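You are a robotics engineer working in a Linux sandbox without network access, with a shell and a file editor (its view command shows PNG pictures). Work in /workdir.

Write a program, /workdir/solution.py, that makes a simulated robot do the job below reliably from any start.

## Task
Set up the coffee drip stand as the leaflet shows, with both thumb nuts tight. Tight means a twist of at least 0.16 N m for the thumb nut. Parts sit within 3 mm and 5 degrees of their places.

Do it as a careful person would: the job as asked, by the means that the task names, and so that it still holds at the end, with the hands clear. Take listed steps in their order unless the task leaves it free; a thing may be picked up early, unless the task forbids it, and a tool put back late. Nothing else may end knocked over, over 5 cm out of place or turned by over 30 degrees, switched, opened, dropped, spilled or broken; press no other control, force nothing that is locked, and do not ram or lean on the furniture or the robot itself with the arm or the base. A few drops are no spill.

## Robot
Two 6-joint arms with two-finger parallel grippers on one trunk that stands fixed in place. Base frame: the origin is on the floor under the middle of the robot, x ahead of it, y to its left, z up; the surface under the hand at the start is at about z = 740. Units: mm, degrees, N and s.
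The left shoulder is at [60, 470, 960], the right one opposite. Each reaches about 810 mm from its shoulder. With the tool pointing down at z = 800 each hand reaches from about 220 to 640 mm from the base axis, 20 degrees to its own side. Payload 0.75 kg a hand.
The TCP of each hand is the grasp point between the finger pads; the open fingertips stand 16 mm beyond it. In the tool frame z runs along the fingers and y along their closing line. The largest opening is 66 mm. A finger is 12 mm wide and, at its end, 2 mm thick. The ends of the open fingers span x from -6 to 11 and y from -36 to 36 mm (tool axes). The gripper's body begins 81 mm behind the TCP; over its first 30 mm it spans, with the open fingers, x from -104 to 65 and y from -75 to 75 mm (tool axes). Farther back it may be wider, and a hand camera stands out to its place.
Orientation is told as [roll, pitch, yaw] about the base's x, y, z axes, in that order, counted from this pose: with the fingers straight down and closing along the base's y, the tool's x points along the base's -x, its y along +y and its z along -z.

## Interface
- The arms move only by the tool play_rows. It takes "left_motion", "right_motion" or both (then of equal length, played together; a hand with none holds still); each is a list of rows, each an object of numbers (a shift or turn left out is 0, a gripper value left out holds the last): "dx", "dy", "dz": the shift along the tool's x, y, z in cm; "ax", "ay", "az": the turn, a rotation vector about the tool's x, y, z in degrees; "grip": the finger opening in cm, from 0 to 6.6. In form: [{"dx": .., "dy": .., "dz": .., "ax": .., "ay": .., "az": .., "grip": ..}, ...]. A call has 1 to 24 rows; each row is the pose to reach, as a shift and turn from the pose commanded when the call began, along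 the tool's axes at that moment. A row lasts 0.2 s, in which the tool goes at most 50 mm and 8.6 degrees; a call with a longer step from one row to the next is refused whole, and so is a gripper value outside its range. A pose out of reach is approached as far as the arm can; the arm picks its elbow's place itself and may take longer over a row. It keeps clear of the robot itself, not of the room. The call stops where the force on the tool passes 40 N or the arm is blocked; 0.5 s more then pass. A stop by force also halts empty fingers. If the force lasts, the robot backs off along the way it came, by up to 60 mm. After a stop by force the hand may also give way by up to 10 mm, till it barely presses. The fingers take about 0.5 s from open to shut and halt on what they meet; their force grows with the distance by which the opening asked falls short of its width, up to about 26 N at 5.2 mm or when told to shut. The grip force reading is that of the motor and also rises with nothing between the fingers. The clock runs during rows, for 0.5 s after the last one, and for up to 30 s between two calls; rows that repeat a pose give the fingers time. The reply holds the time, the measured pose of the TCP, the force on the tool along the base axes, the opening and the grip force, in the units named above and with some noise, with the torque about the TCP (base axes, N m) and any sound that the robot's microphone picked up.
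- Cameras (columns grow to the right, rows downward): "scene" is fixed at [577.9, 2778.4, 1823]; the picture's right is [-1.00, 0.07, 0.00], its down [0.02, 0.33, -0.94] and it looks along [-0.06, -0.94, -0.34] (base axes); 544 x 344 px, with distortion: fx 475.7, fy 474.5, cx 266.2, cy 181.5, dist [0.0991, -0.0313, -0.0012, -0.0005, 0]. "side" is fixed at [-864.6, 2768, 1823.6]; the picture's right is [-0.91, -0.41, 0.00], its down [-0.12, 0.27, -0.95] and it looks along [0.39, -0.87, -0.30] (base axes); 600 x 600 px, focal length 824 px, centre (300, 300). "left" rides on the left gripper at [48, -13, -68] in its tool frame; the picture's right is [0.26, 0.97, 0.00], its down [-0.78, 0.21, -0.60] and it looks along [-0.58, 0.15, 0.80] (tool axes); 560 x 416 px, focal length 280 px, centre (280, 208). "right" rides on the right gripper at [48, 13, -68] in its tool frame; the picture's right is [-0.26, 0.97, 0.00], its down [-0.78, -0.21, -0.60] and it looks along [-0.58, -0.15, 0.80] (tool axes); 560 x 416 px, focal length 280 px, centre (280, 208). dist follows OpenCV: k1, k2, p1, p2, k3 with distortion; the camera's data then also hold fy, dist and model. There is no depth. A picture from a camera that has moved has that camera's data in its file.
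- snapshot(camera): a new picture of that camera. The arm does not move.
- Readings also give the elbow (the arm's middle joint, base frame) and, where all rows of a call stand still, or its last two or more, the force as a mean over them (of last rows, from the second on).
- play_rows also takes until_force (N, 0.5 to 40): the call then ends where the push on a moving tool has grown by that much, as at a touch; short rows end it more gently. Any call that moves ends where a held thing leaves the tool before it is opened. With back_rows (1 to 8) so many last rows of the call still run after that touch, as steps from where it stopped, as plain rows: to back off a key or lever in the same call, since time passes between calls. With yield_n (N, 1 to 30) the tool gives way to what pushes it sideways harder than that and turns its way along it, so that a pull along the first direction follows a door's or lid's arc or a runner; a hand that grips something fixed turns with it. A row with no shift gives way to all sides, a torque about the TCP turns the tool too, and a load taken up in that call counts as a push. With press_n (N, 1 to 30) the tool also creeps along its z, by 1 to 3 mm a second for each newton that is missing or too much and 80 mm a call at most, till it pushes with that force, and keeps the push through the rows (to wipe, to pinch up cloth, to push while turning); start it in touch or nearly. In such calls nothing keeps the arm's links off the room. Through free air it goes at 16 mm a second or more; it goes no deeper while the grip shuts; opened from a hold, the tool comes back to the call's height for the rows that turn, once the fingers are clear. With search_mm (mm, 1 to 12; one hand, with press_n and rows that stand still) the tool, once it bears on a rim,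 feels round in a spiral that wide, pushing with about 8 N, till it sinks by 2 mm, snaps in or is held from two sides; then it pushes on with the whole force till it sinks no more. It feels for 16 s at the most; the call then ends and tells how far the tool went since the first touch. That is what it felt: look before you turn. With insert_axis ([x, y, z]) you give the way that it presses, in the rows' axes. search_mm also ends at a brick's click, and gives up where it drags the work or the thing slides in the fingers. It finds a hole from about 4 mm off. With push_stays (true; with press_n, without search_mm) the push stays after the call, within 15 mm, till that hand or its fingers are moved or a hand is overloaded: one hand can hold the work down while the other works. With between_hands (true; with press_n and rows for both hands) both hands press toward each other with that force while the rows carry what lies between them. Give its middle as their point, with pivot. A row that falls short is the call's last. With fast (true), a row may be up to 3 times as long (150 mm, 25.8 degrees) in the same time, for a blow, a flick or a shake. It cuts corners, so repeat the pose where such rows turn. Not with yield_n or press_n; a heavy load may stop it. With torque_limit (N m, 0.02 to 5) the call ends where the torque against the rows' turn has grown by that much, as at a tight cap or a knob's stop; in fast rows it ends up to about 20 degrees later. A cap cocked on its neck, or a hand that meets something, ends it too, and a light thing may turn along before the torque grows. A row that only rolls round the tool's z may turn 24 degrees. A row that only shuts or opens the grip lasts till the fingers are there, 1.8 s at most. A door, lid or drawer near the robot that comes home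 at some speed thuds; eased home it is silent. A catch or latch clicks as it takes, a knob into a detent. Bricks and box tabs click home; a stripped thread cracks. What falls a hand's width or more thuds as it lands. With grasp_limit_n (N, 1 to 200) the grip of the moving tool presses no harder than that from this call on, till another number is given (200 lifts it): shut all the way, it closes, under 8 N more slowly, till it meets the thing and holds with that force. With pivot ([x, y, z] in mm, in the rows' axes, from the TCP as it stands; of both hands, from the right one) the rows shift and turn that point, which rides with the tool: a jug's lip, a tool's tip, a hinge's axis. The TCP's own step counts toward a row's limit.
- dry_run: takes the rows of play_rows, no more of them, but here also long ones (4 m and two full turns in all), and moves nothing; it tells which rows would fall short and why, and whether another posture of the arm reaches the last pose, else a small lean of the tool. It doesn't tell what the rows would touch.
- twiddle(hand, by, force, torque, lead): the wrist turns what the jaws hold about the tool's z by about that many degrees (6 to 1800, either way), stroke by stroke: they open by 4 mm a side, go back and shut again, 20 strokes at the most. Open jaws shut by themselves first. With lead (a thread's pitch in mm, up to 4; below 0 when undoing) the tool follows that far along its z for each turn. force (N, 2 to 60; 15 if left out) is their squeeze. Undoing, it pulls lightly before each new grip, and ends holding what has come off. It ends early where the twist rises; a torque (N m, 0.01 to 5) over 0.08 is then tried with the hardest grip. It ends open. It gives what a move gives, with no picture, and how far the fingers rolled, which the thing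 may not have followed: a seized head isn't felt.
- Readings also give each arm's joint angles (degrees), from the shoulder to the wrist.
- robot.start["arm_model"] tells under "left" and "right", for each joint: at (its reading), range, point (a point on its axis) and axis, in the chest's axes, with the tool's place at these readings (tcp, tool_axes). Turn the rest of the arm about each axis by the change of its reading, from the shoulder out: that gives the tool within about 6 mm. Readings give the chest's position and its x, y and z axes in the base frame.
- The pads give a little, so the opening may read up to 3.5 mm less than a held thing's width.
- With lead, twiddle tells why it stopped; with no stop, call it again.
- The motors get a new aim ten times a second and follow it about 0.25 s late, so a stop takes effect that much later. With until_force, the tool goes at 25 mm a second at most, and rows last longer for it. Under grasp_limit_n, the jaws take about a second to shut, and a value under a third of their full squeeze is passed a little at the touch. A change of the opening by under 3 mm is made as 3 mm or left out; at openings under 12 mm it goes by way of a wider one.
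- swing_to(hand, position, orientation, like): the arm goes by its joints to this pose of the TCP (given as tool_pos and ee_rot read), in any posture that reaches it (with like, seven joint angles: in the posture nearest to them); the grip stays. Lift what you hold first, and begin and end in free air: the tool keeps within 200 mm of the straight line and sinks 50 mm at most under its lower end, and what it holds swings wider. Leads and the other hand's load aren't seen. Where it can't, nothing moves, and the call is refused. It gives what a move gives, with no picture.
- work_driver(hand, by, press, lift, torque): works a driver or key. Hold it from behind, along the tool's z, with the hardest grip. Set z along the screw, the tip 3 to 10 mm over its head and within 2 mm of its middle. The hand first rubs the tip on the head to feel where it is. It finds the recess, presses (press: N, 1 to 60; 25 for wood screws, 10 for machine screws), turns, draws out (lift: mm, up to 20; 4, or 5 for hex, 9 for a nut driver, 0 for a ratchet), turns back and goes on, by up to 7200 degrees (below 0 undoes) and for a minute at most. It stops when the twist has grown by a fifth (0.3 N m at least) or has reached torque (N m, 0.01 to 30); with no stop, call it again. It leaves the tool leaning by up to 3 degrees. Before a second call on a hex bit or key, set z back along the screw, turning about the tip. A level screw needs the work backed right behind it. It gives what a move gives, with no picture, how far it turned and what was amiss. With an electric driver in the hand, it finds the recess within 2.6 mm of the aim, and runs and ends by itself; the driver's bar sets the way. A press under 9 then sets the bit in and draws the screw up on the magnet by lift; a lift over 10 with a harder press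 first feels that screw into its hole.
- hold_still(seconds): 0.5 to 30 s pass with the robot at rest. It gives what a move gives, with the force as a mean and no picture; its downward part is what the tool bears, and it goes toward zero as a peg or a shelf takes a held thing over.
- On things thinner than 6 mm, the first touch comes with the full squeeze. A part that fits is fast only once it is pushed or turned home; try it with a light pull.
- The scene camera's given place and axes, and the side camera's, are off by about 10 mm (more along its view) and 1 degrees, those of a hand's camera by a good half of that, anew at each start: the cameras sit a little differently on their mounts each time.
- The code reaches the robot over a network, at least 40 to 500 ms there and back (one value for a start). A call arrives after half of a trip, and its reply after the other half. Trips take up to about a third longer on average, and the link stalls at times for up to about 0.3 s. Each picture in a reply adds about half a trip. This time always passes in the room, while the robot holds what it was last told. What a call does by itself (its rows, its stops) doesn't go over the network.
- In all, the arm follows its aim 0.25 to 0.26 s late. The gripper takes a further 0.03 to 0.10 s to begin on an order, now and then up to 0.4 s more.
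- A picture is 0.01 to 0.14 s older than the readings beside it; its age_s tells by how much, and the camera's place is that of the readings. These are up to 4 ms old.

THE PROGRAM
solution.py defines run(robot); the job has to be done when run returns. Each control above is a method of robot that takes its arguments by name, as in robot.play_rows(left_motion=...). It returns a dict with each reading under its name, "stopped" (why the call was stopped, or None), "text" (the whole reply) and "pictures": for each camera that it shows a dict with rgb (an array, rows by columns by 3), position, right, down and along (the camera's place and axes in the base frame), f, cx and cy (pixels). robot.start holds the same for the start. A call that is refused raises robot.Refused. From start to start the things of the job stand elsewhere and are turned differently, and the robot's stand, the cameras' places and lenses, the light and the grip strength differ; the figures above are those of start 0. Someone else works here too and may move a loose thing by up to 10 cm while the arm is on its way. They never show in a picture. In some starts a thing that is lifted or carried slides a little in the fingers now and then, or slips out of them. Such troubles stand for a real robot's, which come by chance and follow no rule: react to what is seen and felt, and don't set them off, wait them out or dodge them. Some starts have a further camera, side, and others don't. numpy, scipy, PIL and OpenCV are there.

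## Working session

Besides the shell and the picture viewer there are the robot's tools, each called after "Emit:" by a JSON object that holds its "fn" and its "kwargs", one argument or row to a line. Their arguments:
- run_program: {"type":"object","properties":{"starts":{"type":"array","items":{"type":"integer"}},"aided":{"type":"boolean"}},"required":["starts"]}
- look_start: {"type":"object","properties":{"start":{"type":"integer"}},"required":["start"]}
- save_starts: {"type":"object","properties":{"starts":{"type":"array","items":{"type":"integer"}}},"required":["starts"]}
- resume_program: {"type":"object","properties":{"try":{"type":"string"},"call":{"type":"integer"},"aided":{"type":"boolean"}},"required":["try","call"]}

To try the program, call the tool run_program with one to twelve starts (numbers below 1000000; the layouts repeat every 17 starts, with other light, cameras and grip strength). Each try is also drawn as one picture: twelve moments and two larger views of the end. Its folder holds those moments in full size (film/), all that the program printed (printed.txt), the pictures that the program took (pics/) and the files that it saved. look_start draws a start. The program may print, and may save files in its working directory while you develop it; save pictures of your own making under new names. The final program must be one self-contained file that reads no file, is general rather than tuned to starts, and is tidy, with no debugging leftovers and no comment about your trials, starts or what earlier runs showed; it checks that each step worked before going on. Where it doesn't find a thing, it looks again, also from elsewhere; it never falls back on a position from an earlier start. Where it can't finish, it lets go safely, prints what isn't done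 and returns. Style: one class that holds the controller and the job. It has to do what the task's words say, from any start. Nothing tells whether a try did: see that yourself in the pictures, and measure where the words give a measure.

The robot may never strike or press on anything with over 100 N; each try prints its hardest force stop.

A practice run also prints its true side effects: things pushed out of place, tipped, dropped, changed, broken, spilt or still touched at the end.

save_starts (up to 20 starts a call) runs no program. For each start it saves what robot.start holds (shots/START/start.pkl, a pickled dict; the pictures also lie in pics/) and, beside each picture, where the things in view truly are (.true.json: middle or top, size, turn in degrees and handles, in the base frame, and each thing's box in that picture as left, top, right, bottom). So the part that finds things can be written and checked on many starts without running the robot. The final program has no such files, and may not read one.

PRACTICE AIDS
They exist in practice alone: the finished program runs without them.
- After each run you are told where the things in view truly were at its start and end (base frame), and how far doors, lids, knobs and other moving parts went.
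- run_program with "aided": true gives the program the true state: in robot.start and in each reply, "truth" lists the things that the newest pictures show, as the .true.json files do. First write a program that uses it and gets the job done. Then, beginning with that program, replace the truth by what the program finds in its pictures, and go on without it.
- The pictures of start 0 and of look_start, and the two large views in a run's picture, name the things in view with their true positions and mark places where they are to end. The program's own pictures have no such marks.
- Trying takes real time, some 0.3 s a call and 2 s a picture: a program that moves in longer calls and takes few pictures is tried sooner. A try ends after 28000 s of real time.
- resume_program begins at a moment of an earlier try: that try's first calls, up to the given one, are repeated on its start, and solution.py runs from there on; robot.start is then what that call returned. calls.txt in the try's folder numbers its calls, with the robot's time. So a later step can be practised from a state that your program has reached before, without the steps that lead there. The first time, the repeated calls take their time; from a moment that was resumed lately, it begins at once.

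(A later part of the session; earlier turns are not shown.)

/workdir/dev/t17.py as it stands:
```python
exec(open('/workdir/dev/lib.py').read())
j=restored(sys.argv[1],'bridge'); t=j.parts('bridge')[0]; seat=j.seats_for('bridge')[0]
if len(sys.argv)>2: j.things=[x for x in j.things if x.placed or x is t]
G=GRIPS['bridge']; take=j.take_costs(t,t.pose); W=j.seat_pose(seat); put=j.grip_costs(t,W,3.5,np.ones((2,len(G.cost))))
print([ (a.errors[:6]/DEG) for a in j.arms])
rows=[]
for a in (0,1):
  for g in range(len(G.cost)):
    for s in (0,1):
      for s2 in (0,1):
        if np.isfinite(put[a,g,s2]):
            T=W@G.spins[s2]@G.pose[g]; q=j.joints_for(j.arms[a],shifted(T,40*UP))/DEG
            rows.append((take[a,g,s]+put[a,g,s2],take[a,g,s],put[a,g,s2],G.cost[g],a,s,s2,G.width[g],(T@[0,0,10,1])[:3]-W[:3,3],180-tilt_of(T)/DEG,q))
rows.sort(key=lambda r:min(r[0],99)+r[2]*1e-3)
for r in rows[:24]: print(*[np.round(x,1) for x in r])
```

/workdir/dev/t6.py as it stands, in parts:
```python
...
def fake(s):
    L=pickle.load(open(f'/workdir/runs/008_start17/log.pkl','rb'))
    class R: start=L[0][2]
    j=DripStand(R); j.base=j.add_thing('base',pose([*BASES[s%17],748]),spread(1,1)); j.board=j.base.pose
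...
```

```bash
cd /workdir; export OMP_NUM_THREADS=1 OPENBLAS_NUM_THREADS=1; sed -i 's/class R: start=L\[0\]\[2\]/class R: start=L[0][2]; Refused=KeyError/' dev/*.py; python3 dev/t17.py 024_start142 clear; awk '/STATE bridge/,/STATE nut/' runs/024_start159/log.txt | tail -32 | cut -c1-170;
```

```text
[array([ 0.27,  0.21,  0.  , -1.62,  1.78,  0.87]), array([ 0.72,  0.05,  0.13, -1.38,  0.05,  2.42])]
14.3 12.4 1.9 9.7 1 0 1 58.2 [  0.2 -78.9   6.6] 45.0 [ 20.3  60.8  22.3  43.4  80.3 -72.5]
15.1 14.5 0.7 13.7 1 0 1 58.2 [  0.2 -98.9   6.6] 45.0 [ 18.5  56.   31.5  44.4  78.2 -77. ]
15.9 15.5 0.4 8.8 1 0 1 58.2 [  0.2 -75.7   4.4] 52.5 [ 19.   56.8  34.5  52.5  73.6 -81.3]
16.8 16.8 0.1 14.2 1 0 1 58.2 [  0.2 -98.9   6.8] 52.5 [ 16.8  53.6  40.2  53.4  73.8 -84.7]
16.9 14.9 2.0 8.4 1 0 1 58.2 [  0.2 -76.1   3.8] 45.0 [ 20.6  61.5  21.5  43.3  80.3 -72.2]
17.4 17.0 0.4 10.2 1 0 1 58.2 [  0.2 -78.9   6.8] 52.5 [ 18.7  56.3  35.   52.6  73.8 -81.5]
22.3 15.4 6.9 7.1 1 0 1 58.2 [  0.1 -58.9   6.8] 52.5 [ 20.5  60.   27.7  51.4  74.7 -77.4]
22.7 22.6 0.1 10.7 1 0 1 58.2 [  0.2 -78.9   6.9] 60.0 [ 17.2  54.9  41.9  62.   71.  -89.5]
26.5 26.4 0.1 14.7 1 0 1 58.2 [  0.2 -98.9   6.9] 60.0 [ 15.3  52.9  45.8  62.6  71.7 -92.2]
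26.5 19.8 6.7 15.2 1 1 0 9.6 [-24.1 -51.9   5.9] 37.5 [ 25.4  60.1  20.5  34.9  82.4 114.1]
27.9 27.0 0.9 14.7 0 1 0 58.2 [-0.2 98.9  6.9] 60.0 [ 21.7  61.   29.9  60.1  68.8 -80.1]
inf inf 0.1 10.7 1 1 1 58.2 [  0.2 -78.9   6.9] 60.0 [ 17.2  54.9  41.9  62.   71.  -89.5]
inf inf 0.1 14.2 1 1 1 58.2 [  0.2 -98.9   6.8] 52.5 [ 16.8  53.6  40.2  53.4  73.8 -84.7]
inf inf 0.1 14.7 1 1 1 58.2 [  0.2 -98.9   6.9] 60.0 [ 15.3  52.9  45.8  62.6  71.7 -92.2]
inf inf 0.1 12.8 1 0 1 58.2 [  0.2 -95.7   4.4] 52.5 [ 17.1  54.   39.8  53.4  73.5 -84.6]
inf inf 0.1 12.8 1 1 1 58.2 [  0.2 -95.7   4.4] 52.5 [ 17.1  54.   39.8  53.4  73.5 -84.6]
inf inf 0.1 13.4 1 0 1 58.2 [  0.2 -95.4   4.9] 60.0 [ 15.7  53.3  45.4  62.6  71.4 -92.1]
inf inf 0.1 13.4 1 1 1 58.2 [  0.2 -95.4   4.9] 60.0 [ 15.7  53.3  45.4  62.6  71.4 -92.1]
inf inf 0.1 9.4 1 0 1 58.2 [  0.2 -75.4   4.9] 60.0 [ 17.6  55.4  41.4  62.   70.7 -89.3]
inf inf 0.1 9.4 1 1 1 58.2 [  0.2 -75.4   4.9] 60.0 [ 17.6  55.4  41.4  62.   70.7 -89.3]
inf inf 0.4 10.2 1 1 1 58.2 [  0.2 -78.9   6.8] 52.5 [ 18.7  56.3  35.   52.6  73.8 -81.5]
inf inf 0.4 8.8 1 1 1 58.2 [  0.2 -75.7   4.4] 52.5 [ 19.   56.8  34.5  52.5  73.6 -81.3]
inf inf 0.7 13.7 1 1 1 58.2 [  0.2 -98.9   6.6] 45.0 [ 18.5  56.   31.5  44.4  78.2 -77. ]
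inf inf 0.7 12.4 1 0 1 58.2 [  0.2 -96.1   3.8] 45.0 [ 18.7  56.5  31.2  44.4  78.  -76.9]
 500  1068   look r base:0.15 *disc:0.85 | hand disc [-0.4 -0.5  0.  -0.  -0.3  0.4] | off [-0.3 -0.8 15.2] tilt 0.2 sd 0.64
 501  1071   settle 1 [-1.   0.  -0.8]
 502  1072   rub 0 [ 0.9  0.2  2.6  0.2 -0.2 -0. ] F [0.4, 0.3, 0.7] | off [1.1 0.3 0.1] tilt 0.3 sd 0.64
 503  1074   grip 21 -> 20.6 f0.1 moved [0.3 0.1 0. ]
 504  1076   end off [1.5 0.5 0. ] tilt 0.0
 504  1076   plan cpu 1.8
 504  1076 TAKE bridge right  cost 13.8 at [465.7 -32.8 755.5] tilt 0 grip [  0.  -78.9   6.6] rel 45 lean 45 heading 90
 508  1088   look r base:0.63 ?brid:0.70 
 509  1091   settle 1 [ 1.8 -0.9  0.3]
 511  1092   look r base:0.73 ?brid:0.71 
 512  1095   settle 1 [-0.3 -0.2 -1.5]
 513  1097   grip 0 -> 57.4 f32.6 moved [ 0.2 -0.1  0.3]
 514  1099 PUT bridge right [607.9 -32.1 895.8] 
 516  1100   look r *brid:0.46 post:0.85 | hand bridge [ 0.3 -0.1 -0.4  0.3  0.  -0.1] | off [-141.5   -1.3 -107.7] tilt 0.2 sd 1.07
 521  1114   settle 4 [-1.6 -0.3 -8.7]
 523  1115   look r *brid:0.33 | hand bridge [ 0.3 -0.1 -0.4  0.3  0.  -0.1] | off [-1.5 -0.5 31.3] tilt 1.1 sd 1.53
 523  1115   vantage 1.53->0.67 cpu 0.9 [ 537.3   38.6 1024.4]
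 526  1124   look l *brid:0.81 post:0.62 post:0.57 | hand bridge [ 0.1 -0.2 -0.4  0.4 -0.1 -0.2] | off [-0.7 -0.  33.4] tilt 0.7 sd 0.65
 526  1124   vantage 0.65->0.55 cpu 1.0 [ 604.1  203.4 1018.4]
 530  1132   settle 4 [-0.8  0.   0.5]
 531  1134   rub 0 [ 0.6  0.8  9.3  0.2 -0.6 -0.2] F [-12.0, -4.3, -2.3] | off [ 1.   0.8 25.6] tilt 0.7 sd 0.65
 533  1141   rub 1.5 [-1.6  2.5  5.1  0.  -0.3  0.3] F [10.3, 4.3, -0.1] | off [-2.   2.5 21.1] tilt 0.3 sd 0.70
 534  1143   rub 0 [-1.3  2.4  5.9  0.7 -0.  -0.1] F [15.5, 4.9, 3.2] | off [-1.1  2.5 20.1] tilt 0.7 sd 0.70
 536  1151   rub 1.5 [-1.7  0.8  9.   0.3 -0.5  0.1] F [-11.9, -4.5, -2.4] | off [-2.1  2.6 21.5] tilt 0.5 sd 0.75
 538  1158   rub 3.0 [-1.2 -0.2 -2.3 -0.2  0.3 -0. ] F [-4.7, -3.0, -2.9] | off [-1.5  1.5 10.9] tilt 0.4 sd 0.92
 539  1160   rub 0 [-0.2  0.2  4.1 -0.1 -0.2 -0. ] F [-9.6, -3.4, -3.0] | off [-0.9  0.8  6.8] tilt 0.3 sd 0.92
 540  1162   rub 0 [-0.9  0.6  1.4  0.5 -0.1  0.1] F [5.7, 1.7, 0.3] | off [-1.1  0.8  0.9] tilt 0.5 sd 0.92
 541  1163   grip 65 -> 66.1 f0.0 moved [ 0.5 -1.   0.9]
 544  1167   look r ?brid:0.70 post:0.44 
 546  1169   look l ?brid:0.83 post:0.52 post:0.76 
 546  1169   end off [-0.9  0.3  0.3] tilt 0.1
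 546  1169 STATE nut
```

```bash
cd /workdir && ls && wc -l src/*.py && cat build.sh && cat src/a_geometry.py src/e_consts.py src/f_class.py
```

```text
build.sh
dev
pics
runs
shots
solution.py
src
src_021
src_023
src_ctx5
src_ctx6
start0
v
   172 src/a_geometry.py
   163 src/b_shapes.py
   231 src/c_pictures.py
   136 src/d_finding.py
   196 src/e_consts.py
    26 src/f_class.py
   179 src/g_filter.py
    80 src/h_motion.py
   192 src/i_survey.py
    86 src/j_planning.py
   163 src/k_seats.py
   336 src/l_handling.py
     2 src/z_run.py
  1962 total
#!/bin/bash
# usage: build.sh [hook files...]
cd /workdir; cat src/[a-y]_*.py > solution.py
if [ $# -eq 0 ]; then cat src/z_run.py >> solution.py; else for f in "$@"; do cat $f >> solution.py; done; fi
python3 -c "import ast;ast.parse(open('/workdir/solution.py').read())" && wc -l solution.py
"""Sets up the coffee drip stand with two arms, guided by the hand cameras.

The parts' shapes are matched to the edges in the pictures. One Kalman filter keeps the poses of all
parts together with the errors of both arms. Grips are planned against that map, and every step is
checked by sight and by the arm's readings. Lengths are in mm, angles in radians.
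"""
from types import SimpleNamespace as Record

import cv2
import numpy as np
from scipy.optimize import linear_sum_assignment
from scipy.spatial.transform import Rotation

DEG = np.pi / 180
X, Y, Z = range(3)
UP = np.array([0., 0., 1.])


# ---------------------------------------------------------------- rigid motions

def norm(v):
    return np.linalg.norm(v, axis=-1)


def unit(v):
    return v / (norm(v)[..., None] + 1e-12)


def ramp(value, low, high):
    return np.clip((value - low) / (high - low), 0, 1)


def turn(axis, angle):
    """Rotation matrices about a coordinate axis."""
    R = np.zeros(np.shape(angle) + (3, 3))
    i, j = (axis + 1) % 3, (axis + 2) % 3
    R[..., axis, axis] = 1
    R[..., i, i] = R[..., j, j] = np.cos(angle)
    R[..., j, i] = np.sin(angle)
    R[..., i, j] = -np.sin(angle)
    return R


def pose(p=(0, 0, 0), R=np.eye(3)):
    T = np.zeros(np.broadcast_shapes(np.shape(p)[:-1], np.shape(R)[:-2]) + (4, 4))
    T[..., :3, :3], T[..., :3, 3], T[..., 3, 3] = R, p, 1
    return T


def spin(angle):
    return pose(R=turn(Z, angle))


def inv(T):
    R = np.swapaxes(T[..., :3, :3], -1, -2)
    return pose(-(R @ T[..., :3, 3:])[..., 0], R)


def carry(T, points):
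    return points @ np.swapaxes(T[..., :3, :3], -1, -2) + (T[:3, 3] if T.ndim == 2 else T[..., None, :3, 3])


def shifted(T, shift):
    return pose(T[..., :3, 3] + shift, T[..., :3, :3])


def nudge(T, twist):
    """Shifts a pose and turns it about its own origin, both along the outer axes."""
    return pose(T[:3, 3] + twist[..., :3], Rotation.from_rotvec(twist[..., 3:]).as_matrix() @ T[:3, :3])


def delta(A, B):
    """The twist that nudges B to A."""
    return np.r_[A[:3, 3] - B[:3, 3], Rotation.from_matrix(A[:3, :3] @ B[:3, :3].T).as_rotvec()]


def lever(offset):
    """Maps a twist to the same motion told about a point that lies offset farther."""
    A = np.eye(6)
    A[:3, 3:] = np.cross(np.eye(3), offset).T
    return A


def axes_of(T):
    return np.kron(np.eye(2), T[:3, :3])


def spread(shift, angle):
    """Standard deviations of a twist, from mm and degrees."""
    return np.r_[np.ones(3) * shift, np.ones(3) * angle * DEG]


def tilt_of(T):
    return np.arccos(np.clip(T[..., 2, 2], -1, 1))


def levelled(T):
    """The pose set upright by the shortest turn."""
    return nudge(T, np.r_[0, 0, 0, unit(np.cross(T[:3, Z], UP)) * tilt_of(T)])


# ---------------------------------------------------------------- the arms

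UPPER_ARM, FOREARM, HAND = np.array([59.55, 0, 300]), 300., 199.8
DOWN = np.diag([-1., 1, -1])
JOINT_LOW = np.array([-170, -100, 20.3, -150, 11.3, -165]) * DEG
JOINT_HIGH = np.array([170, 69.7, 139, 150, 124.7, 165]) * DEG


def shoulder(side):
    return np.array([60, 470 * side, 960.])


def chain(side, q):
    """Tool pose, joint axes and points on them. side is +1 for the left arm and -1 for the right."""
    q = np.moveaxis(q, -1, 0)
    R1 = turn(Z, -side * q[0])
    R2 = R1 @ turn(Y, q[1])
    R3 = R2 @ turn(Y, q[2])
    R4 = R3 @ turn(Z, -side * q[3])
    R5 = R4 @ turn(Y, q[4])
    elbow = shoulder(side) + R2 @ UPPER_ARM
    wrist = elbow + FOREARM * R3[..., Z]
    tool = pose(wrist + HAND * R5[..., Z], R5 @ turn(Z, -side * q[5]))
    axes = [-side * R1[..., Z], R1[..., Y], R1[..., Y], -side * R3[..., Z], R4[..., Y], -side * R5[..., Z]]
    points = np.broadcast_arrays(shoulder(side), shoulder(side), elbow, wrist, wrist, wrist)
    return tool, np.stack(axes, -2), np.stack(points, -2)


def forward(side, q):
    return chain(side, q)[0]


def jacobian(side, q):
    tool, axes, points = chain(side, q)
    return np.c_[np.cross(axes, tool[:3, 3] - points), axes].T


def backward(side, T):
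    """Joint angles with the elbow up. A pose out of reach gives a straight arm pointing to it."""
    x, y, z = np.moveaxis(T[..., :3, 3] - HAND * T[..., :3, Z] - shoulder(side), -1, 0)
    upper, crank = norm(UPPER_ARM), np.arctan2(UPPER_ARM[X], UPPER_ARM[Z])
    bend = np.arccos(np.clip((x * x + y * y + z * z - upper ** 2 - FOREARM ** 2) / (2 * upper * FOREARM), -1, 1))
    heading = np.arctan2(y, x)
    lean = np.arctan2(np.hypot(x, y), z) - np.arctan2(FOREARM * np.sin(bend), upper + FOREARM * np.cos(bend)) - crank
    M = turn(Y, -lean - bend - crank) @ turn(Z, -heading) @ T[..., :3, :3]
    return np.stack([-side * heading, lean, bend + crank, -side * np.arctan2(M[..., 1, 2], M[..., 0, 2]),
                     tilt_of(M), -side * np.arctan2(M[..., 2, 1], -M[..., 2, 0])], -1)


def sagging(side, q):
    """Rough torque of the arm's own weight on each joint, N m."""
    tool, axes, points = chain(side, q)
    elbow, wrist = points[..., 2, :], points[..., 3, :]
    masses = [((shoulder(side) + elbow) / 2, .8, 2), ((elbow + wrist) / 2, .8, 3), (wrist + 90 * tool[..., :3, Z], .9, 6)]
    return sum((np.cross(at[..., None, :] - points, -.00981 * kg * UP) * axes).sum(-1) * (np.arange(6) < joints)
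               for at, kg, joints in masses)


def read_tool(reply, name):
    return pose(reply[name + '_tool_pos'], Rotation.from_euler('xyz', reply[name + '_ee_rot'], True).as_matrix() @ DOWN)


def read_joints(reply, name, side):
    """The joint readings, sharpened with the finer reading of the tool's place."""
    q = np.delete(reply[name + '_joint angles'], 2) * DEG
    noise = spread(.1, .04)
    J = jacobian(side, q) / noise[:, None]
    miss = delta(read_tool(reply, name), forward(side, q)) / noise
    return q + np.linalg.solve(J.T @ J + np.eye(6) / (.05 * DEG) ** 2, J.T @ miss)


# ---------------------------------------------------------------- paths and poses

# What an arm's readings may be wrong by: joint offsets, sag per N m, the hand's seat, and all the rest.
ARM_ERRORS = np.r_[np.array([1.5, 1.2, 1.2, 2.5, 2.5, 2.5, 0, .1, .2, .5, .5, 0]) * DEG, spread(.7, .3), spread(.8, .15)]
# Each joint's droop per N m, the play that friction gives it, and the scatter of where it comes to rest.
DROOP, PLAY, SCATTER = np.array([[0, .17, .12, .4, .3, 0], [.11, 1, .45, .13, .17, .14], [.08, .12, .14, .18, .17, .18]]) * DEG
MODEL_ERROR = np.diag(spread(.15, .15) ** 2)
GOOD_FIT, CLEAR_FIT = .4, .62
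# How readily a held part slides and turns along the tool's axes, and which of these motions the pads bar.
IN_HAND, PINCHED = spread([1, .2, 1], [1, 2, .5]), np.array([False, True] * 3)
COUNTS = dict(bridge=1, pan=1, grid=1, lid=2, beaker=2, post=2, brush=1, disc=2, cup=2, nut=2)
# Where the left hand looks, told from the stand's base, and its heading in degrees; the right hand mirrors it.
SIGHTS = [(-170, 300, 10), (-40, 420, -20), (110, 340, 15), (100, 170, -15), (-30, 180, 10)]
WORKTOP, ON_BRIDGE = np.array([[-240, -520], [290, 520]]), np.array([[-70, -190], [70, 190]])


def eased(rows):
    """Shares of a way, a row each, that start and end gently."""
    s = np.linspace(0, 1, int(rows) + 2)[1:, None]
    return s * s * (3 - 2 * s)


def joint_path(side, stops):
    fine = np.concatenate([np.linspace(a, b, 20, endpoint=False) for a, b in zip(stops, stops[1:])] + [stops[-1:]])
    rows = np.maximum(norm(np.diff(forward(side, fine)[:, :3, 3], axis=0)) / 28, norm(np.diff(fine, axis=0)) / (7 * DEG))
    rows = np.r_[0, np.cumsum(rows + 1e-9)]
    return np.stack([np.interp(eased(rows[-1])[:, 0] * rows[-1], rows, joint) for joint in fine.T], 1)


def hand_pose(point, heading=0., lean=0.):
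    """The tool pointing down, leant so that the fingers point along heading, with the camera on the near side."""
    return pose(point, turn(Z, heading) @ turn(Y, -lean) @ DOWN)


def viewing_pose(mount, point, distance, heading, lean):
    """A tool pose from which the point shows above the fingertips in the picture."""
    return hand_pose(point, heading, lean) @ pose(-carry(mount, np.multiply.outer(distance, unit(np.array([0, -.42, 1])))))


def strain(q, margin=.7 * DEG):
    """How awkward a posture is: 0 when easy, infinite within a margin of the joints' limits."""
    stooped, straight, folded = 4 * (q[..., 1] - 63 * DEG), 45 * DEG - q[..., 2], 2 * (q[..., 2] - 125 * DEG)
    flat, rolled, twisted = 35 * DEG - q[..., 4], np.abs(q[..., 3]) - 60 * DEG, (np.abs(q[..., 5]) - 100 * DEG) / 3
    cost = sum((np.maximum(excess, 0) / (15 * DEG)) ** 2 for excess in (stooped, straight, folded, flat, rolled, twisted))
    return np.where(((q > JOINT_LOW + margin) & (q < JOINT_HIGH - margin)).all(-1), cost, np.inf)


# ---------------------------------------------------------------- room for the arms

# The board with its two rails, the counter and the walls, all told from the stand's base.
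RAILS = [-142, 0, 8]
FIXTURES = make_shape(block(160, 430, -108, 0, at=(-30, 0)) + [b for y in (-90, 90) for b in block(35, 3.5, 0, RAILS[Z], at=(RAILS[X], y))]
                      + block(300, 900, -108, -8, at=(85, 0)) + block(600, 50, -108, 700, at=(-200, -650))
                      + block(50, 900, -108, 700, at=(435, 0)))
# The robot's own platform and the feet of its arms.
BODY = make_shape(block(183, 640, 780, 843) + [b for side in (1, -1) for b in block(75, 75, 843, 990, at=shoulder(side))])
# The leaflet leans back somewhere in this space behind the base.
LEAFLET, LEAFLET_PLACE = make_shape(block(60, 300, -60, 320, at=(60, -10))), pose([150, 0, 0], turn(Y, 15 * DEG))


def gripper_balls():
    """The gripper as balls: centre, radius, the room that it should have, and the finger that it is on."""
    balls = []
    for back, across in ((1.2, 4), (5, 3), (10, 3), (17, 3), (26, 3), (38, 3), (53, 2), (72, 2)):
        x0, x1, y0, y1 = finger_section(back)
        r = (y1 - y0) / 2
        balls += [(x, s * (y0 + r), TIP - back, r, 1.5 + back / 6, s)
                  for x in np.linspace(min(x0, -5) + r, max(x1, 8.5) - r, across) for s in (-1, 1)]
    balls += [(48, y, -86, 22, 14, 0) for y in (-13, 13)]
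    balls += [(x, y, -104, 24, 14, 0) for x in (-18, 10) for y in (-52, -18, 18, 52)]
    balls += [(x, y, z, 34, 16, 0) for x, z in ((-76, -120), (-48, -132)) for y in (-14, 14)]
    return np.array(balls + [(0, 0, z, 40, 18, 0) for z in (-150, -195)])


GRIPPER = gripper_balls()


def hand_balls(T, width):
    centres = GRIPPER[:, :3] + np.multiply.outer(np.multiply.outer(width, GRIPPER[:, 5] / 2), [0, 1, 0])
    return carry(T, centres), GRIPPER[:, 3], GRIPPER[:, 4]


def arm_balls(side, T, width, load=None):
    """Centres, radii and wanted room of balls that cover hand, forearm and load at these tool poses."""
    points = chain(side, backward(side, T))[2]
    forearm = points[..., 3:4, :] + np.linspace(.2, 1, 5)[:, None] * (points[..., 2:3, :] - points[..., 3:4, :])
    parts = [hand_balls(T, width), (forearm, np.full(5, 38), np.full(5, 20))]
    if load:
        rim = load.shape.points[::1 + len(load.shape.points) // 60]
        parts.append((carry(T @ load.pose, rim), np.ones(len(rim)), np.full(len(rim), 4)))
    centres, radii, wanted = zip(*parts)
    return np.concatenate(centres, -2), np.concatenate(radii), np.concatenate(wanted)


def gaps(bodies, centres, reach):
    """Distance of points from the nearest body, reckoned only as far as reach."""
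    points, gap = centres.reshape(-1, 3), np.broadcast_to(reach, centres.shape[:-1]).astype(float).ravel()
    for shape, T in bodies:
        near = np.arange(len(points))
        for axis, low, high in zip(T[:3, :3].T, shape.low, shape.high):
            along = points.take(near, 0) @ axis - T[:3, 3] @ axis
            near = near[np.maximum(low - along, along - high) < gap[near]]
        if len(near):
            gap[near] = np.minimum(gap[near], distance(shape, carry(inv(T), points[near])))
    return gap.reshape(centres.shape[:-1])


def ball_gaps(centres, others):
    """Distance of points from the nearest of some balls."""
    squares = (centres ** 2).sum(-1)[..., None] + (others[0] ** 2).sum(-1)[..., None, :] - 2 * centres @ np.swapaxes(others[0], -1, -2)
    return (np.sqrt(np.abs(squares)) - others[1]).min(-1)


def crowding(share):
    """The cost of having only this share of the room that is wanted."""
    return np.where(share > -.2, 6 * np.maximum(1 - share, 0) ** 2, np.inf)


# ---------------------------------------------------------------- grips and seats

def make_grips(turns, depths, *spots, skews=(0,)):
    """All grips on a kind of part. A spot is a point, a heading, the part's width there and a cost.

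    The fingers may also close askew on a part that is hard to reach; it then turns into the square grip."""
    leans = np.arange(-165, 166, 7.5) if turns > 2 else np.arange(-37.5, 98, 7.5)
    grips = [Record(pose=hand_pose(point, (heading + skew) * DEG, lean * DEG) @ pose([-.5, 0, depth - TIP]), width=width,
                    cost=cost + min((lean / 40) ** 2, abs(lean) / 20) + 4 * (lean < -25) + (max(depths) - depth) / 3 + abs(skew) / 4)
             for skew in skews for point, heading, width, cost in spots for depth in depths for lean in leans]
    table = Record(**{name: np.array([getattr(grip, name) for grip in grips]) for name in ('pose', 'width', 'cost')})
    table.spins, table.square = spin(np.arange(turns) * 2 * np.pi / turns), len(grips) // len(skews)
    return table


GRIPS = dict(
    pan=make_grips(2, (4, 6), *[((43.6, y, 14.5), heading, 2.2, (y / 35) ** 2) for y in (-40, -20, 0, 20, 40) for heading in (90, -90)],
                   *[((0, 96.9, 14.5), heading, 2.2, 2) for heading in (0, 180)], skews=(0, -15, 15)),
    grid=make_grips(2, (6, 10), *[((-x, 0, 28 + x / 6), 0, 4.4, x / 8) for x in (0, 7, 13)], ((0, 0, 28), 90, 30.4, 4), skews=(0, -15, 15)),
    beaker=make_grips(24, (14, 4), ((0, 0, 58), 0, 56, 0), ((0, 0, 45), 0, 54, 1)),
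    post=make_grips(4, (16, 3.5), *[((0, 0, z), 0, 15.4, cost) for z, cost in ((112, .3), (90, 0), (65, .3), (45, 1))]),
    bridge=make_grips(2, (7, 11), *[((0, y, 7), 90, 58.2, (y / 30) ** 2) for y in (*range(-80, 81, 20), -100, 100)],
                      *[((24.2, y, 7), 90, 9.6, 9) for y in (-CUP_Y, CUP_Y)]),
    nut=make_grips(24, (4, 6.5), ((0, 0, 11), 0, 27.6, 0), ((0, 0, 6.5), 0, 27.6, 5)),
    cup=make_grips(24, (14, 4), ((0, 0, 44), 0, 55.8, 0), ((0, 0, 34), 0, 55.8, 1)),
    disc=make_grips(24, (4, 7), ((0, 0, 32), 0, 13.7, 0), ((0, 0, 1.1), 0, 48, 12)),
    lid=make_grips(24, (3.5, 6), ((0, 0, 20.5), 0, 18, 0), ((0, 0, 6.7), 0, 58.2, 12)),
    brush=make_grips(24, (5, 10), ((0, 0, 70), 0, 17.7, 0), ((0, 0, 55), 0, 17.7, .5)))

# The leaflet's steps. For each kind: what it sits on, where along and how high on that, how deep it sinks in,
# the room that it has there on each side, and from how high it may be let down.
STEPS = dict(pan=('base', [0], 18, 5, 1.2, 0), grid=('pan', [0], 4, 13.6, 1.5, 0),
             beaker=('grid', [-CUP_Y, CUP_Y], 14.2, 2.8, 3, 0), post=('base', [-POST_Y, POST_Y], 18, 23, .8, 0),
             bridge=('post', [0], 130, 24, .8, 0), nut=('post', [0], 148.5, 5.5, .8, 0),
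             cup=('bridge', [-CUP_Y, CUP_Y], -4, 16, 1.6, 0), disc=('cup', [0], 18.7, 39, 2, 20),
             lid=('cup', [0], 52, 6, 2, 0), brush=('bridge', [0], -18.3, 30, 1, 10))
# The thread: its pitch, how far a nut runs down it, and the twist at which the turning stops (N m).
PITCH, RUN, TWIST = 1., 6.5, .22


def promising(kind, costs):
    """For each arm, the square grips that cost not much more than the best grip, in some turn and skew."""
    return costs.reshape(2, -1, GRIPS[kind].square, costs.shape[-1]).min((1, 3)) < costs.min() + 14


def cheapest(*plans):
    return min(plans, key=lambda plan: plan.cost)


def rise_of(kind):
    """How far a part has to be lifted to come out of any seat or holder."""
    return max(15, STEPS[kind][3] + 10)


def make_spot(support, place, yaw=0):
    """A seat on which a part is only put down for a while."""
    return Record(supports=[support], place=np.array(place), attitude=turn(Z, yaw), depth=0, room=10, drop=0, final=False)


def lean_on(spot, shape, R):
    """Makes a spot one on which the part just touches down, leaning by R."""
    spot.attitude = spot.attitude @ R
    points = shape.points @ spot.attitude.T
    spot.place = spot.place - [*points[:, :2].mean(0), points[:, Z].min()]


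def behind_stand(T):
    """Whether a pose, told from the base, is out of reach once the stand is up."""
    return (T[..., X, 3] > 50) & (np.abs(T[..., Y, 3]) < 175)


def opened(width, room):
    return np.clip(width + 2 * room, 13, OPEN)


def backed(T, way):
    """The tool drawn back along its fingers."""
    return T @ pose(np.multiply.outer(way, -UP))
# ---------------------------------------------------------------- the controller and the job

class DripStand:
    def __init__(self, robot):
        self.robot, self.things, self.seats, self.cov = robot, [], [], np.zeros((0, 0))
        self.base, self.board, self.dice = None, pose([500, 0, BOARD_Z]), np.random.default_rng(0)
        self.setbacks, self.lost, self.tried, self.shunned = 0, {}, None, []
        self.mishaps = RuntimeError, ValueError, IndexError, robot.Refused
        self.arms = [self.make_arm('left', 1), self.make_arm('right', -1)]
        self.note(robot.start)
        for arm in self.arms:
            arm.seen_at, arm.aim = arm.q, self.command_for(arm, arm.q)
            arm.doubt[:, 0, 0] += (.2 * DEG + PLAY) ** 2

    def make_arm(self, name, side):
        picture = self.robot.start['pictures'][name]
        mount = pose([47.4, -12.3 * side, -67.8], Rotation.from_euler('ZXZ', [-90 - 14.83 * side, 36.64, 180], True).as_matrix())
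        return Record(name=name, side=side, mount=mount, errors=np.zeros(24), states=self.add_states(ARM_ERRORS), load=None,
                      lens=Record(focal=picture['f'], centre=np.array([picture['cx'], picture['cy']]) - .5, size=picture['rgb'].shape[:2]),
                      play=PLAY, doubt=np.eye(2) * ((.05 * DEG + .2 * PLAY) ** 2)[:, None, None])

    def note(self, reply):
        self.reply = reply
        for arm in self.arms:
            arm.q, arm.width = read_joints(reply, arm.name, arm.side), reply[arm.name + '_width']
```

```bash
cd /workdir && cat src/h_motion.py src/j_planning.py
```

```text
    # ------------------------------------------------------------ moving

    def send(self, arm, poses, grip=None, **options):
        """Plays commanded poses, a row each, in one call. Tells whether they all ran."""
        rows = [dict(zip(('dx', 'dy', 'dz', 'ax', 'ay', 'az'), map(float, delta(inv(arm.aim) @ T, np.eye(4)) / spread(10, 1)))) for T in poses]
        if grip is not None:
            rows[0]['grip'] = float(np.clip(grip, 0, OPEN)) / 10
        self.note(self.robot.play_rows(**{arm.name + '_motion': rows}, **options))
        ran = not self.reply['stopped'] and 'out of reach' not in self.reply['text']
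        arm.aim = poses[-1] if ran else forward(arm.side, arm.q)
        return ran

    def play(self, arm, aims, grip=None, **options):
        """Plays commanded poses in steps that a row can take. After a stop the arm is made to stay where it is."""
        poses = [arm.aim]
        for T in aims:
            twist, start = delta(T, poses[-1]), poses[-1]
            count = int(max(norm(twist[:3]) / 48, norm(twist[3:]) / (8.4 * DEG))) + 1
            poses += [nudge(start, twist * (k + 1) / count) for k in range(count)]
        for first in range(1, len(poses), 24):
            if not self.send(arm, poses[first:first + 24], grip, **options):
                arm.stop = self.reply['stopped'] or 'out of reach'
                arm.doubt[:, 0, 0] += (.1 * DEG + PLAY / 2) ** 2
                self.send(arm, [self.command_for(arm, arm.q)])
                if 'torque_limit' not in options or 'torque' not in arm.stop:
                    raise RuntimeError('the %s arm was stopped: %s' % (arm.name, arm.stop))
                return False
        return True

    def command_for(self, arm, q):
        return forward(arm.side, q - DROOP * sagging(arm.side, q))

    def drive(self, arm, path, grip=None, free=True, **options):
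        """Follows joint readings, a row each. Each joint is led by the play that its friction gives it."""
        steps = np.diff(np.vstack([arm.q, path]), axis=0)
        heading = np.sign(steps) * (np.abs(steps).sum(0) > .5 * SCATTER)
        led = path + heading * arm.play
        rows = np.clip(np.vstack([led, led[-1], path[-1]]), JOINT_LOW - [0, 0, 4 * DEG, 0, 0, 0], JOINT_HIGH + [0, 0, 4 * DEG, 0, 0, 0])
        done = self.play(arm, self.command_for(arm, rows), grip, **options)
        if done and free:
            self.learn_play(arm, path[-1], heading[-1], np.abs(steps).sum())
        return done

    def learn_play(self, arm, goal, heading, way):
        """Splits each joint's miss into an error of the commanded pose and an error of the play."""
        arm.doubt += np.diag([.03 * DEG + .0015 * way, .015 * DEG + .0007 * way]) ** 2 * (.5 + PLAY / DEG)[:, None, None] ** 2
        H = np.c_[np.abs(heading), -heading][:, None]
        link = arm.doubt @ H.transpose(0, 2, 1)
        gain = link / (H @ link + SCATTER[:, None, None] ** 2)
        arm.doubt -= gain @ H @ arm.doubt
        offset, more = gain[..., 0].T * np.clip(arm.q - goal, -2 * DEG, 2 * DEG)
        arm.aim, arm.play = self.command_for(arm, goal + offset), np.clip(arm.play + more, 0, 1.8 * DEG)

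    def move(self, arm, goal, pace, free=True):
        """Takes the tool straight to a true pose, at about pace mm a row."""
        start = self.tool(arm)
        twist = delta(goal, start)
        shares = eased(max(norm(twist[:3]) / pace, norm(twist[3:]) / (5 * DEG)))
        self.drive(arm, self.joints_for(arm, nudge(start, shares * twist)), free=free)

    def settle(self, arm, goal, within, free=True):
        """Takes the tool to a true pose and then takes out what it misses."""
        for _ in range(4):
            if norm(delta(goal, self.tool(arm)) * [1, 1, .5 * free, 80, 80, 80]) < within:
                break
            self.move(arm, goal, 8, free=free)

    def set_grip(self, arm, width):
        self.play(arm, [arm.aim], width)

    def travel(self, arm, goal, grip=None):
        """Takes the tool to a true pose round all that is in the way."""
        stops = self.find_way(arm, goal, max(arm.width, grip or 0))
        self.drive(arm, joint_path(arm.side, [arm.q, *stops]), grip)

    def park(self, arm):
        goal = hand_pose([300, 400 * arm.side, 1060])
        if norm(delta(goal, self.tool(arm))) > 40:
            self.travel(arm, goal, None if arm.load else OPEN)

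    # ------------------------------------------------------------ planning

    def other(self, arm):
        return self.arms[arm is self.arms[0]]

    def obstacles(self, but=None):
        """The robot's body, the furniture and all things that stand by themselves."""
        standing = [(thing.shape, thing.pose) for thing in self.things if not thing.holder and thing is not but]
        return [(BODY, pose()), (FIXTURES, self.board), *standing]

    def pose_cost(self, arm, T, width, bodies, load=None, extra=0., mind_other=False, spare=0.):
        """The cost of tool poses by how near the arm comes to anything; infinite where it would touch."""
        centres, radii, wanted = arm_balls(arm.side, T, width, load)
        reach = radii + wanted + extra
        gap = gaps(bodies, centres, reach)
        if mind_other:
            other = self.other(arm)
            balls = arm_balls(other.side, self.tool(other), other.width, other.load)
            near = np.flatnonzero(norm(centres[:, ::6, None] - balls[0][::4]).min((1, 2)) < 250)
            gap[near] = np.minimum(gap[near], ball_gaps(centres[near], balls))
        inside = (radii + 10 - gaps([(LEAFLET, self.board @ LEAFLET_PLACE)], centres, radii + 10)).max(-1)
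        return crowding(((gap - radii + spare) / (wanted + extra)).min(-1)) + (inside / 20) ** 2

    def holding_costs(self, arm, thing, T, width, room, own=(), chosen=False):
        """The cost of each tool pose for taking or leaving a part, with the fingers opening by room on each side.

        Margins shrink for a pose that has been chosen already, and after setbacks. Poses that failed cost more."""
        cost, fit = np.full(T.shape[:-2], np.inf), T[..., Z, Z] < .4
        if fit.any():
            stations = T[fit], shifted(T[fit], rise_of(thing.kind) * UP), backed(T[fit], 50)
            cost[fit] = np.max([strain(self.joints_for(arm, at), (not chosen) * .7 * DEG) for at in stations], 0)
        for failed in self.shunned:
            cost += 2 * ramp(norm(norm((T - failed) * [60, 60, 60, 1])), 40, 0)
        width, worst, bodies = np.broadcast_to(width, cost.shape), np.zeros(cost.shape), self.obstacles(thing)
        spare = .4 * min(self.setbacks, 4) + 1.5 * chosen
        for way, opening, more in [(way, opened(width, room), own) for way in (0, 12, 25, 50)] + [(0, width + 2, ())]:
            fit = np.isfinite(cost + worst)
            if fit.any():
                worst[fit] = np.maximum(worst[fit], self.pose_cost(arm, backed(T[fit], way), opening[fit], [*bodies, *more], spare=spare))
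        return cost + worst

    def blocked(self, arm, thing, T, width, room):
        return np.isinf(self.holding_costs(arm, thing, T[None], width, room, chosen=True)[0])

    def grip_costs(self, thing, W, room, wanted):
        """The cost for each arm of each wanted grip, in each turn of the part's symmetry, with the part at W."""
        grips = GRIPS[thing.kind]
        costs = np.full((2, len(grips.cost), len(grips.spins)), np.inf)
        for arm, cost, rows in zip(self.arms, costs, map(np.flatnonzero, wanted)):
            T = W @ grips.spins @ grips.pose[rows, None]
            cost[rows] = self.holding_costs(arm, thing, T, grips.width[rows, None], room, [(thing.shape, W)])
        return costs

    def way_costs(self, arm, ways, width):
        """The cost of ways through the air, each given by its stops as joint readings. A load is kept low and over the counter."""
        lengths = norm(np.diff(forward(arm.side, ways)[..., :3, 3], axis=1)) + 150 * norm(np.diff(ways, axis=1))
        counts = np.int32(lengths.max(0) / 28) + 1
        q = np.concatenate([np.linspace(ways[:, k], ways[:, k + 1], count + 1, axis=1)[:, 1:] for k, count in enumerate(counts)], 1)
        T = self.tool(arm, q.reshape(-1, 6))
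        near = np.minimum(self.pose_cost(arm, T, width, self.obstacles(), arm.load, 25, True), 200).reshape(len(ways), -1)
        x, _, z = carry(inv(self.board), T[:, :3, 3]).T
        risk = bool(arm.load) * (z / 600 + 2 * ramp(x, COUNTER_EDGE + 50, COUNTER_EDGE)).reshape(near.shape)
        return ((.2 + near ** 2 + risk) * np.repeat(lengths / counts, counts, 1)).sum(1) / 30, near.max(1)

    def find_way(self, arm, goal, width):
        """The best of many ways to a tool pose that rise and draw in at both ends."""
        ends = np.array([self.tool(arm), goal])
        inward = unit((shoulder(arm.side) - ends[:, :3, 3]) * [1, 1, 0])
        for count, scale in ((24, 1), (80, 1.7)):
            draws = self.dice.random((count, 2, 2, 1)) * np.linspace(0, scale, count)[:, None, None, None] ** .5
            stops = self.joints_for(arm, shifted(ends, 180 * draws[:, :, 0] * UP + 130 * draws[:, :, 1] * inward))
            stops = stops[np.isfinite(strain(stops).sum(1)) | (np.arange(count) == 0)]
            ways = np.concatenate([np.tile(arm.q, (len(stops), 1, 1)), stops, np.tile(self.joints_for(arm, goal), (len(stops), 1, 1))], 1)
            cost, worst = self.way_costs(arm, ways, width)
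            if worst[cost.argmin()] < 4:
                break
        if worst[cost.argmin()] > 100:
            raise RuntimeError('there is no free way for the %s arm' % arm.name)
        return ways[cost.argmin(), 1:]

    def standoff(self, arm, T, width):
        """The tool drawn back from a grip until it is clear of things."""
        ways = np.arange(50, 140, 15.)
        poses = backed(T, ways)
        cost = strain(self.joints_for(arm, poses)) + self.pose_cost(arm, poses, width, self.obstacles(), extra=15) + ways / 60
        return poses[cost.argmin()]
```

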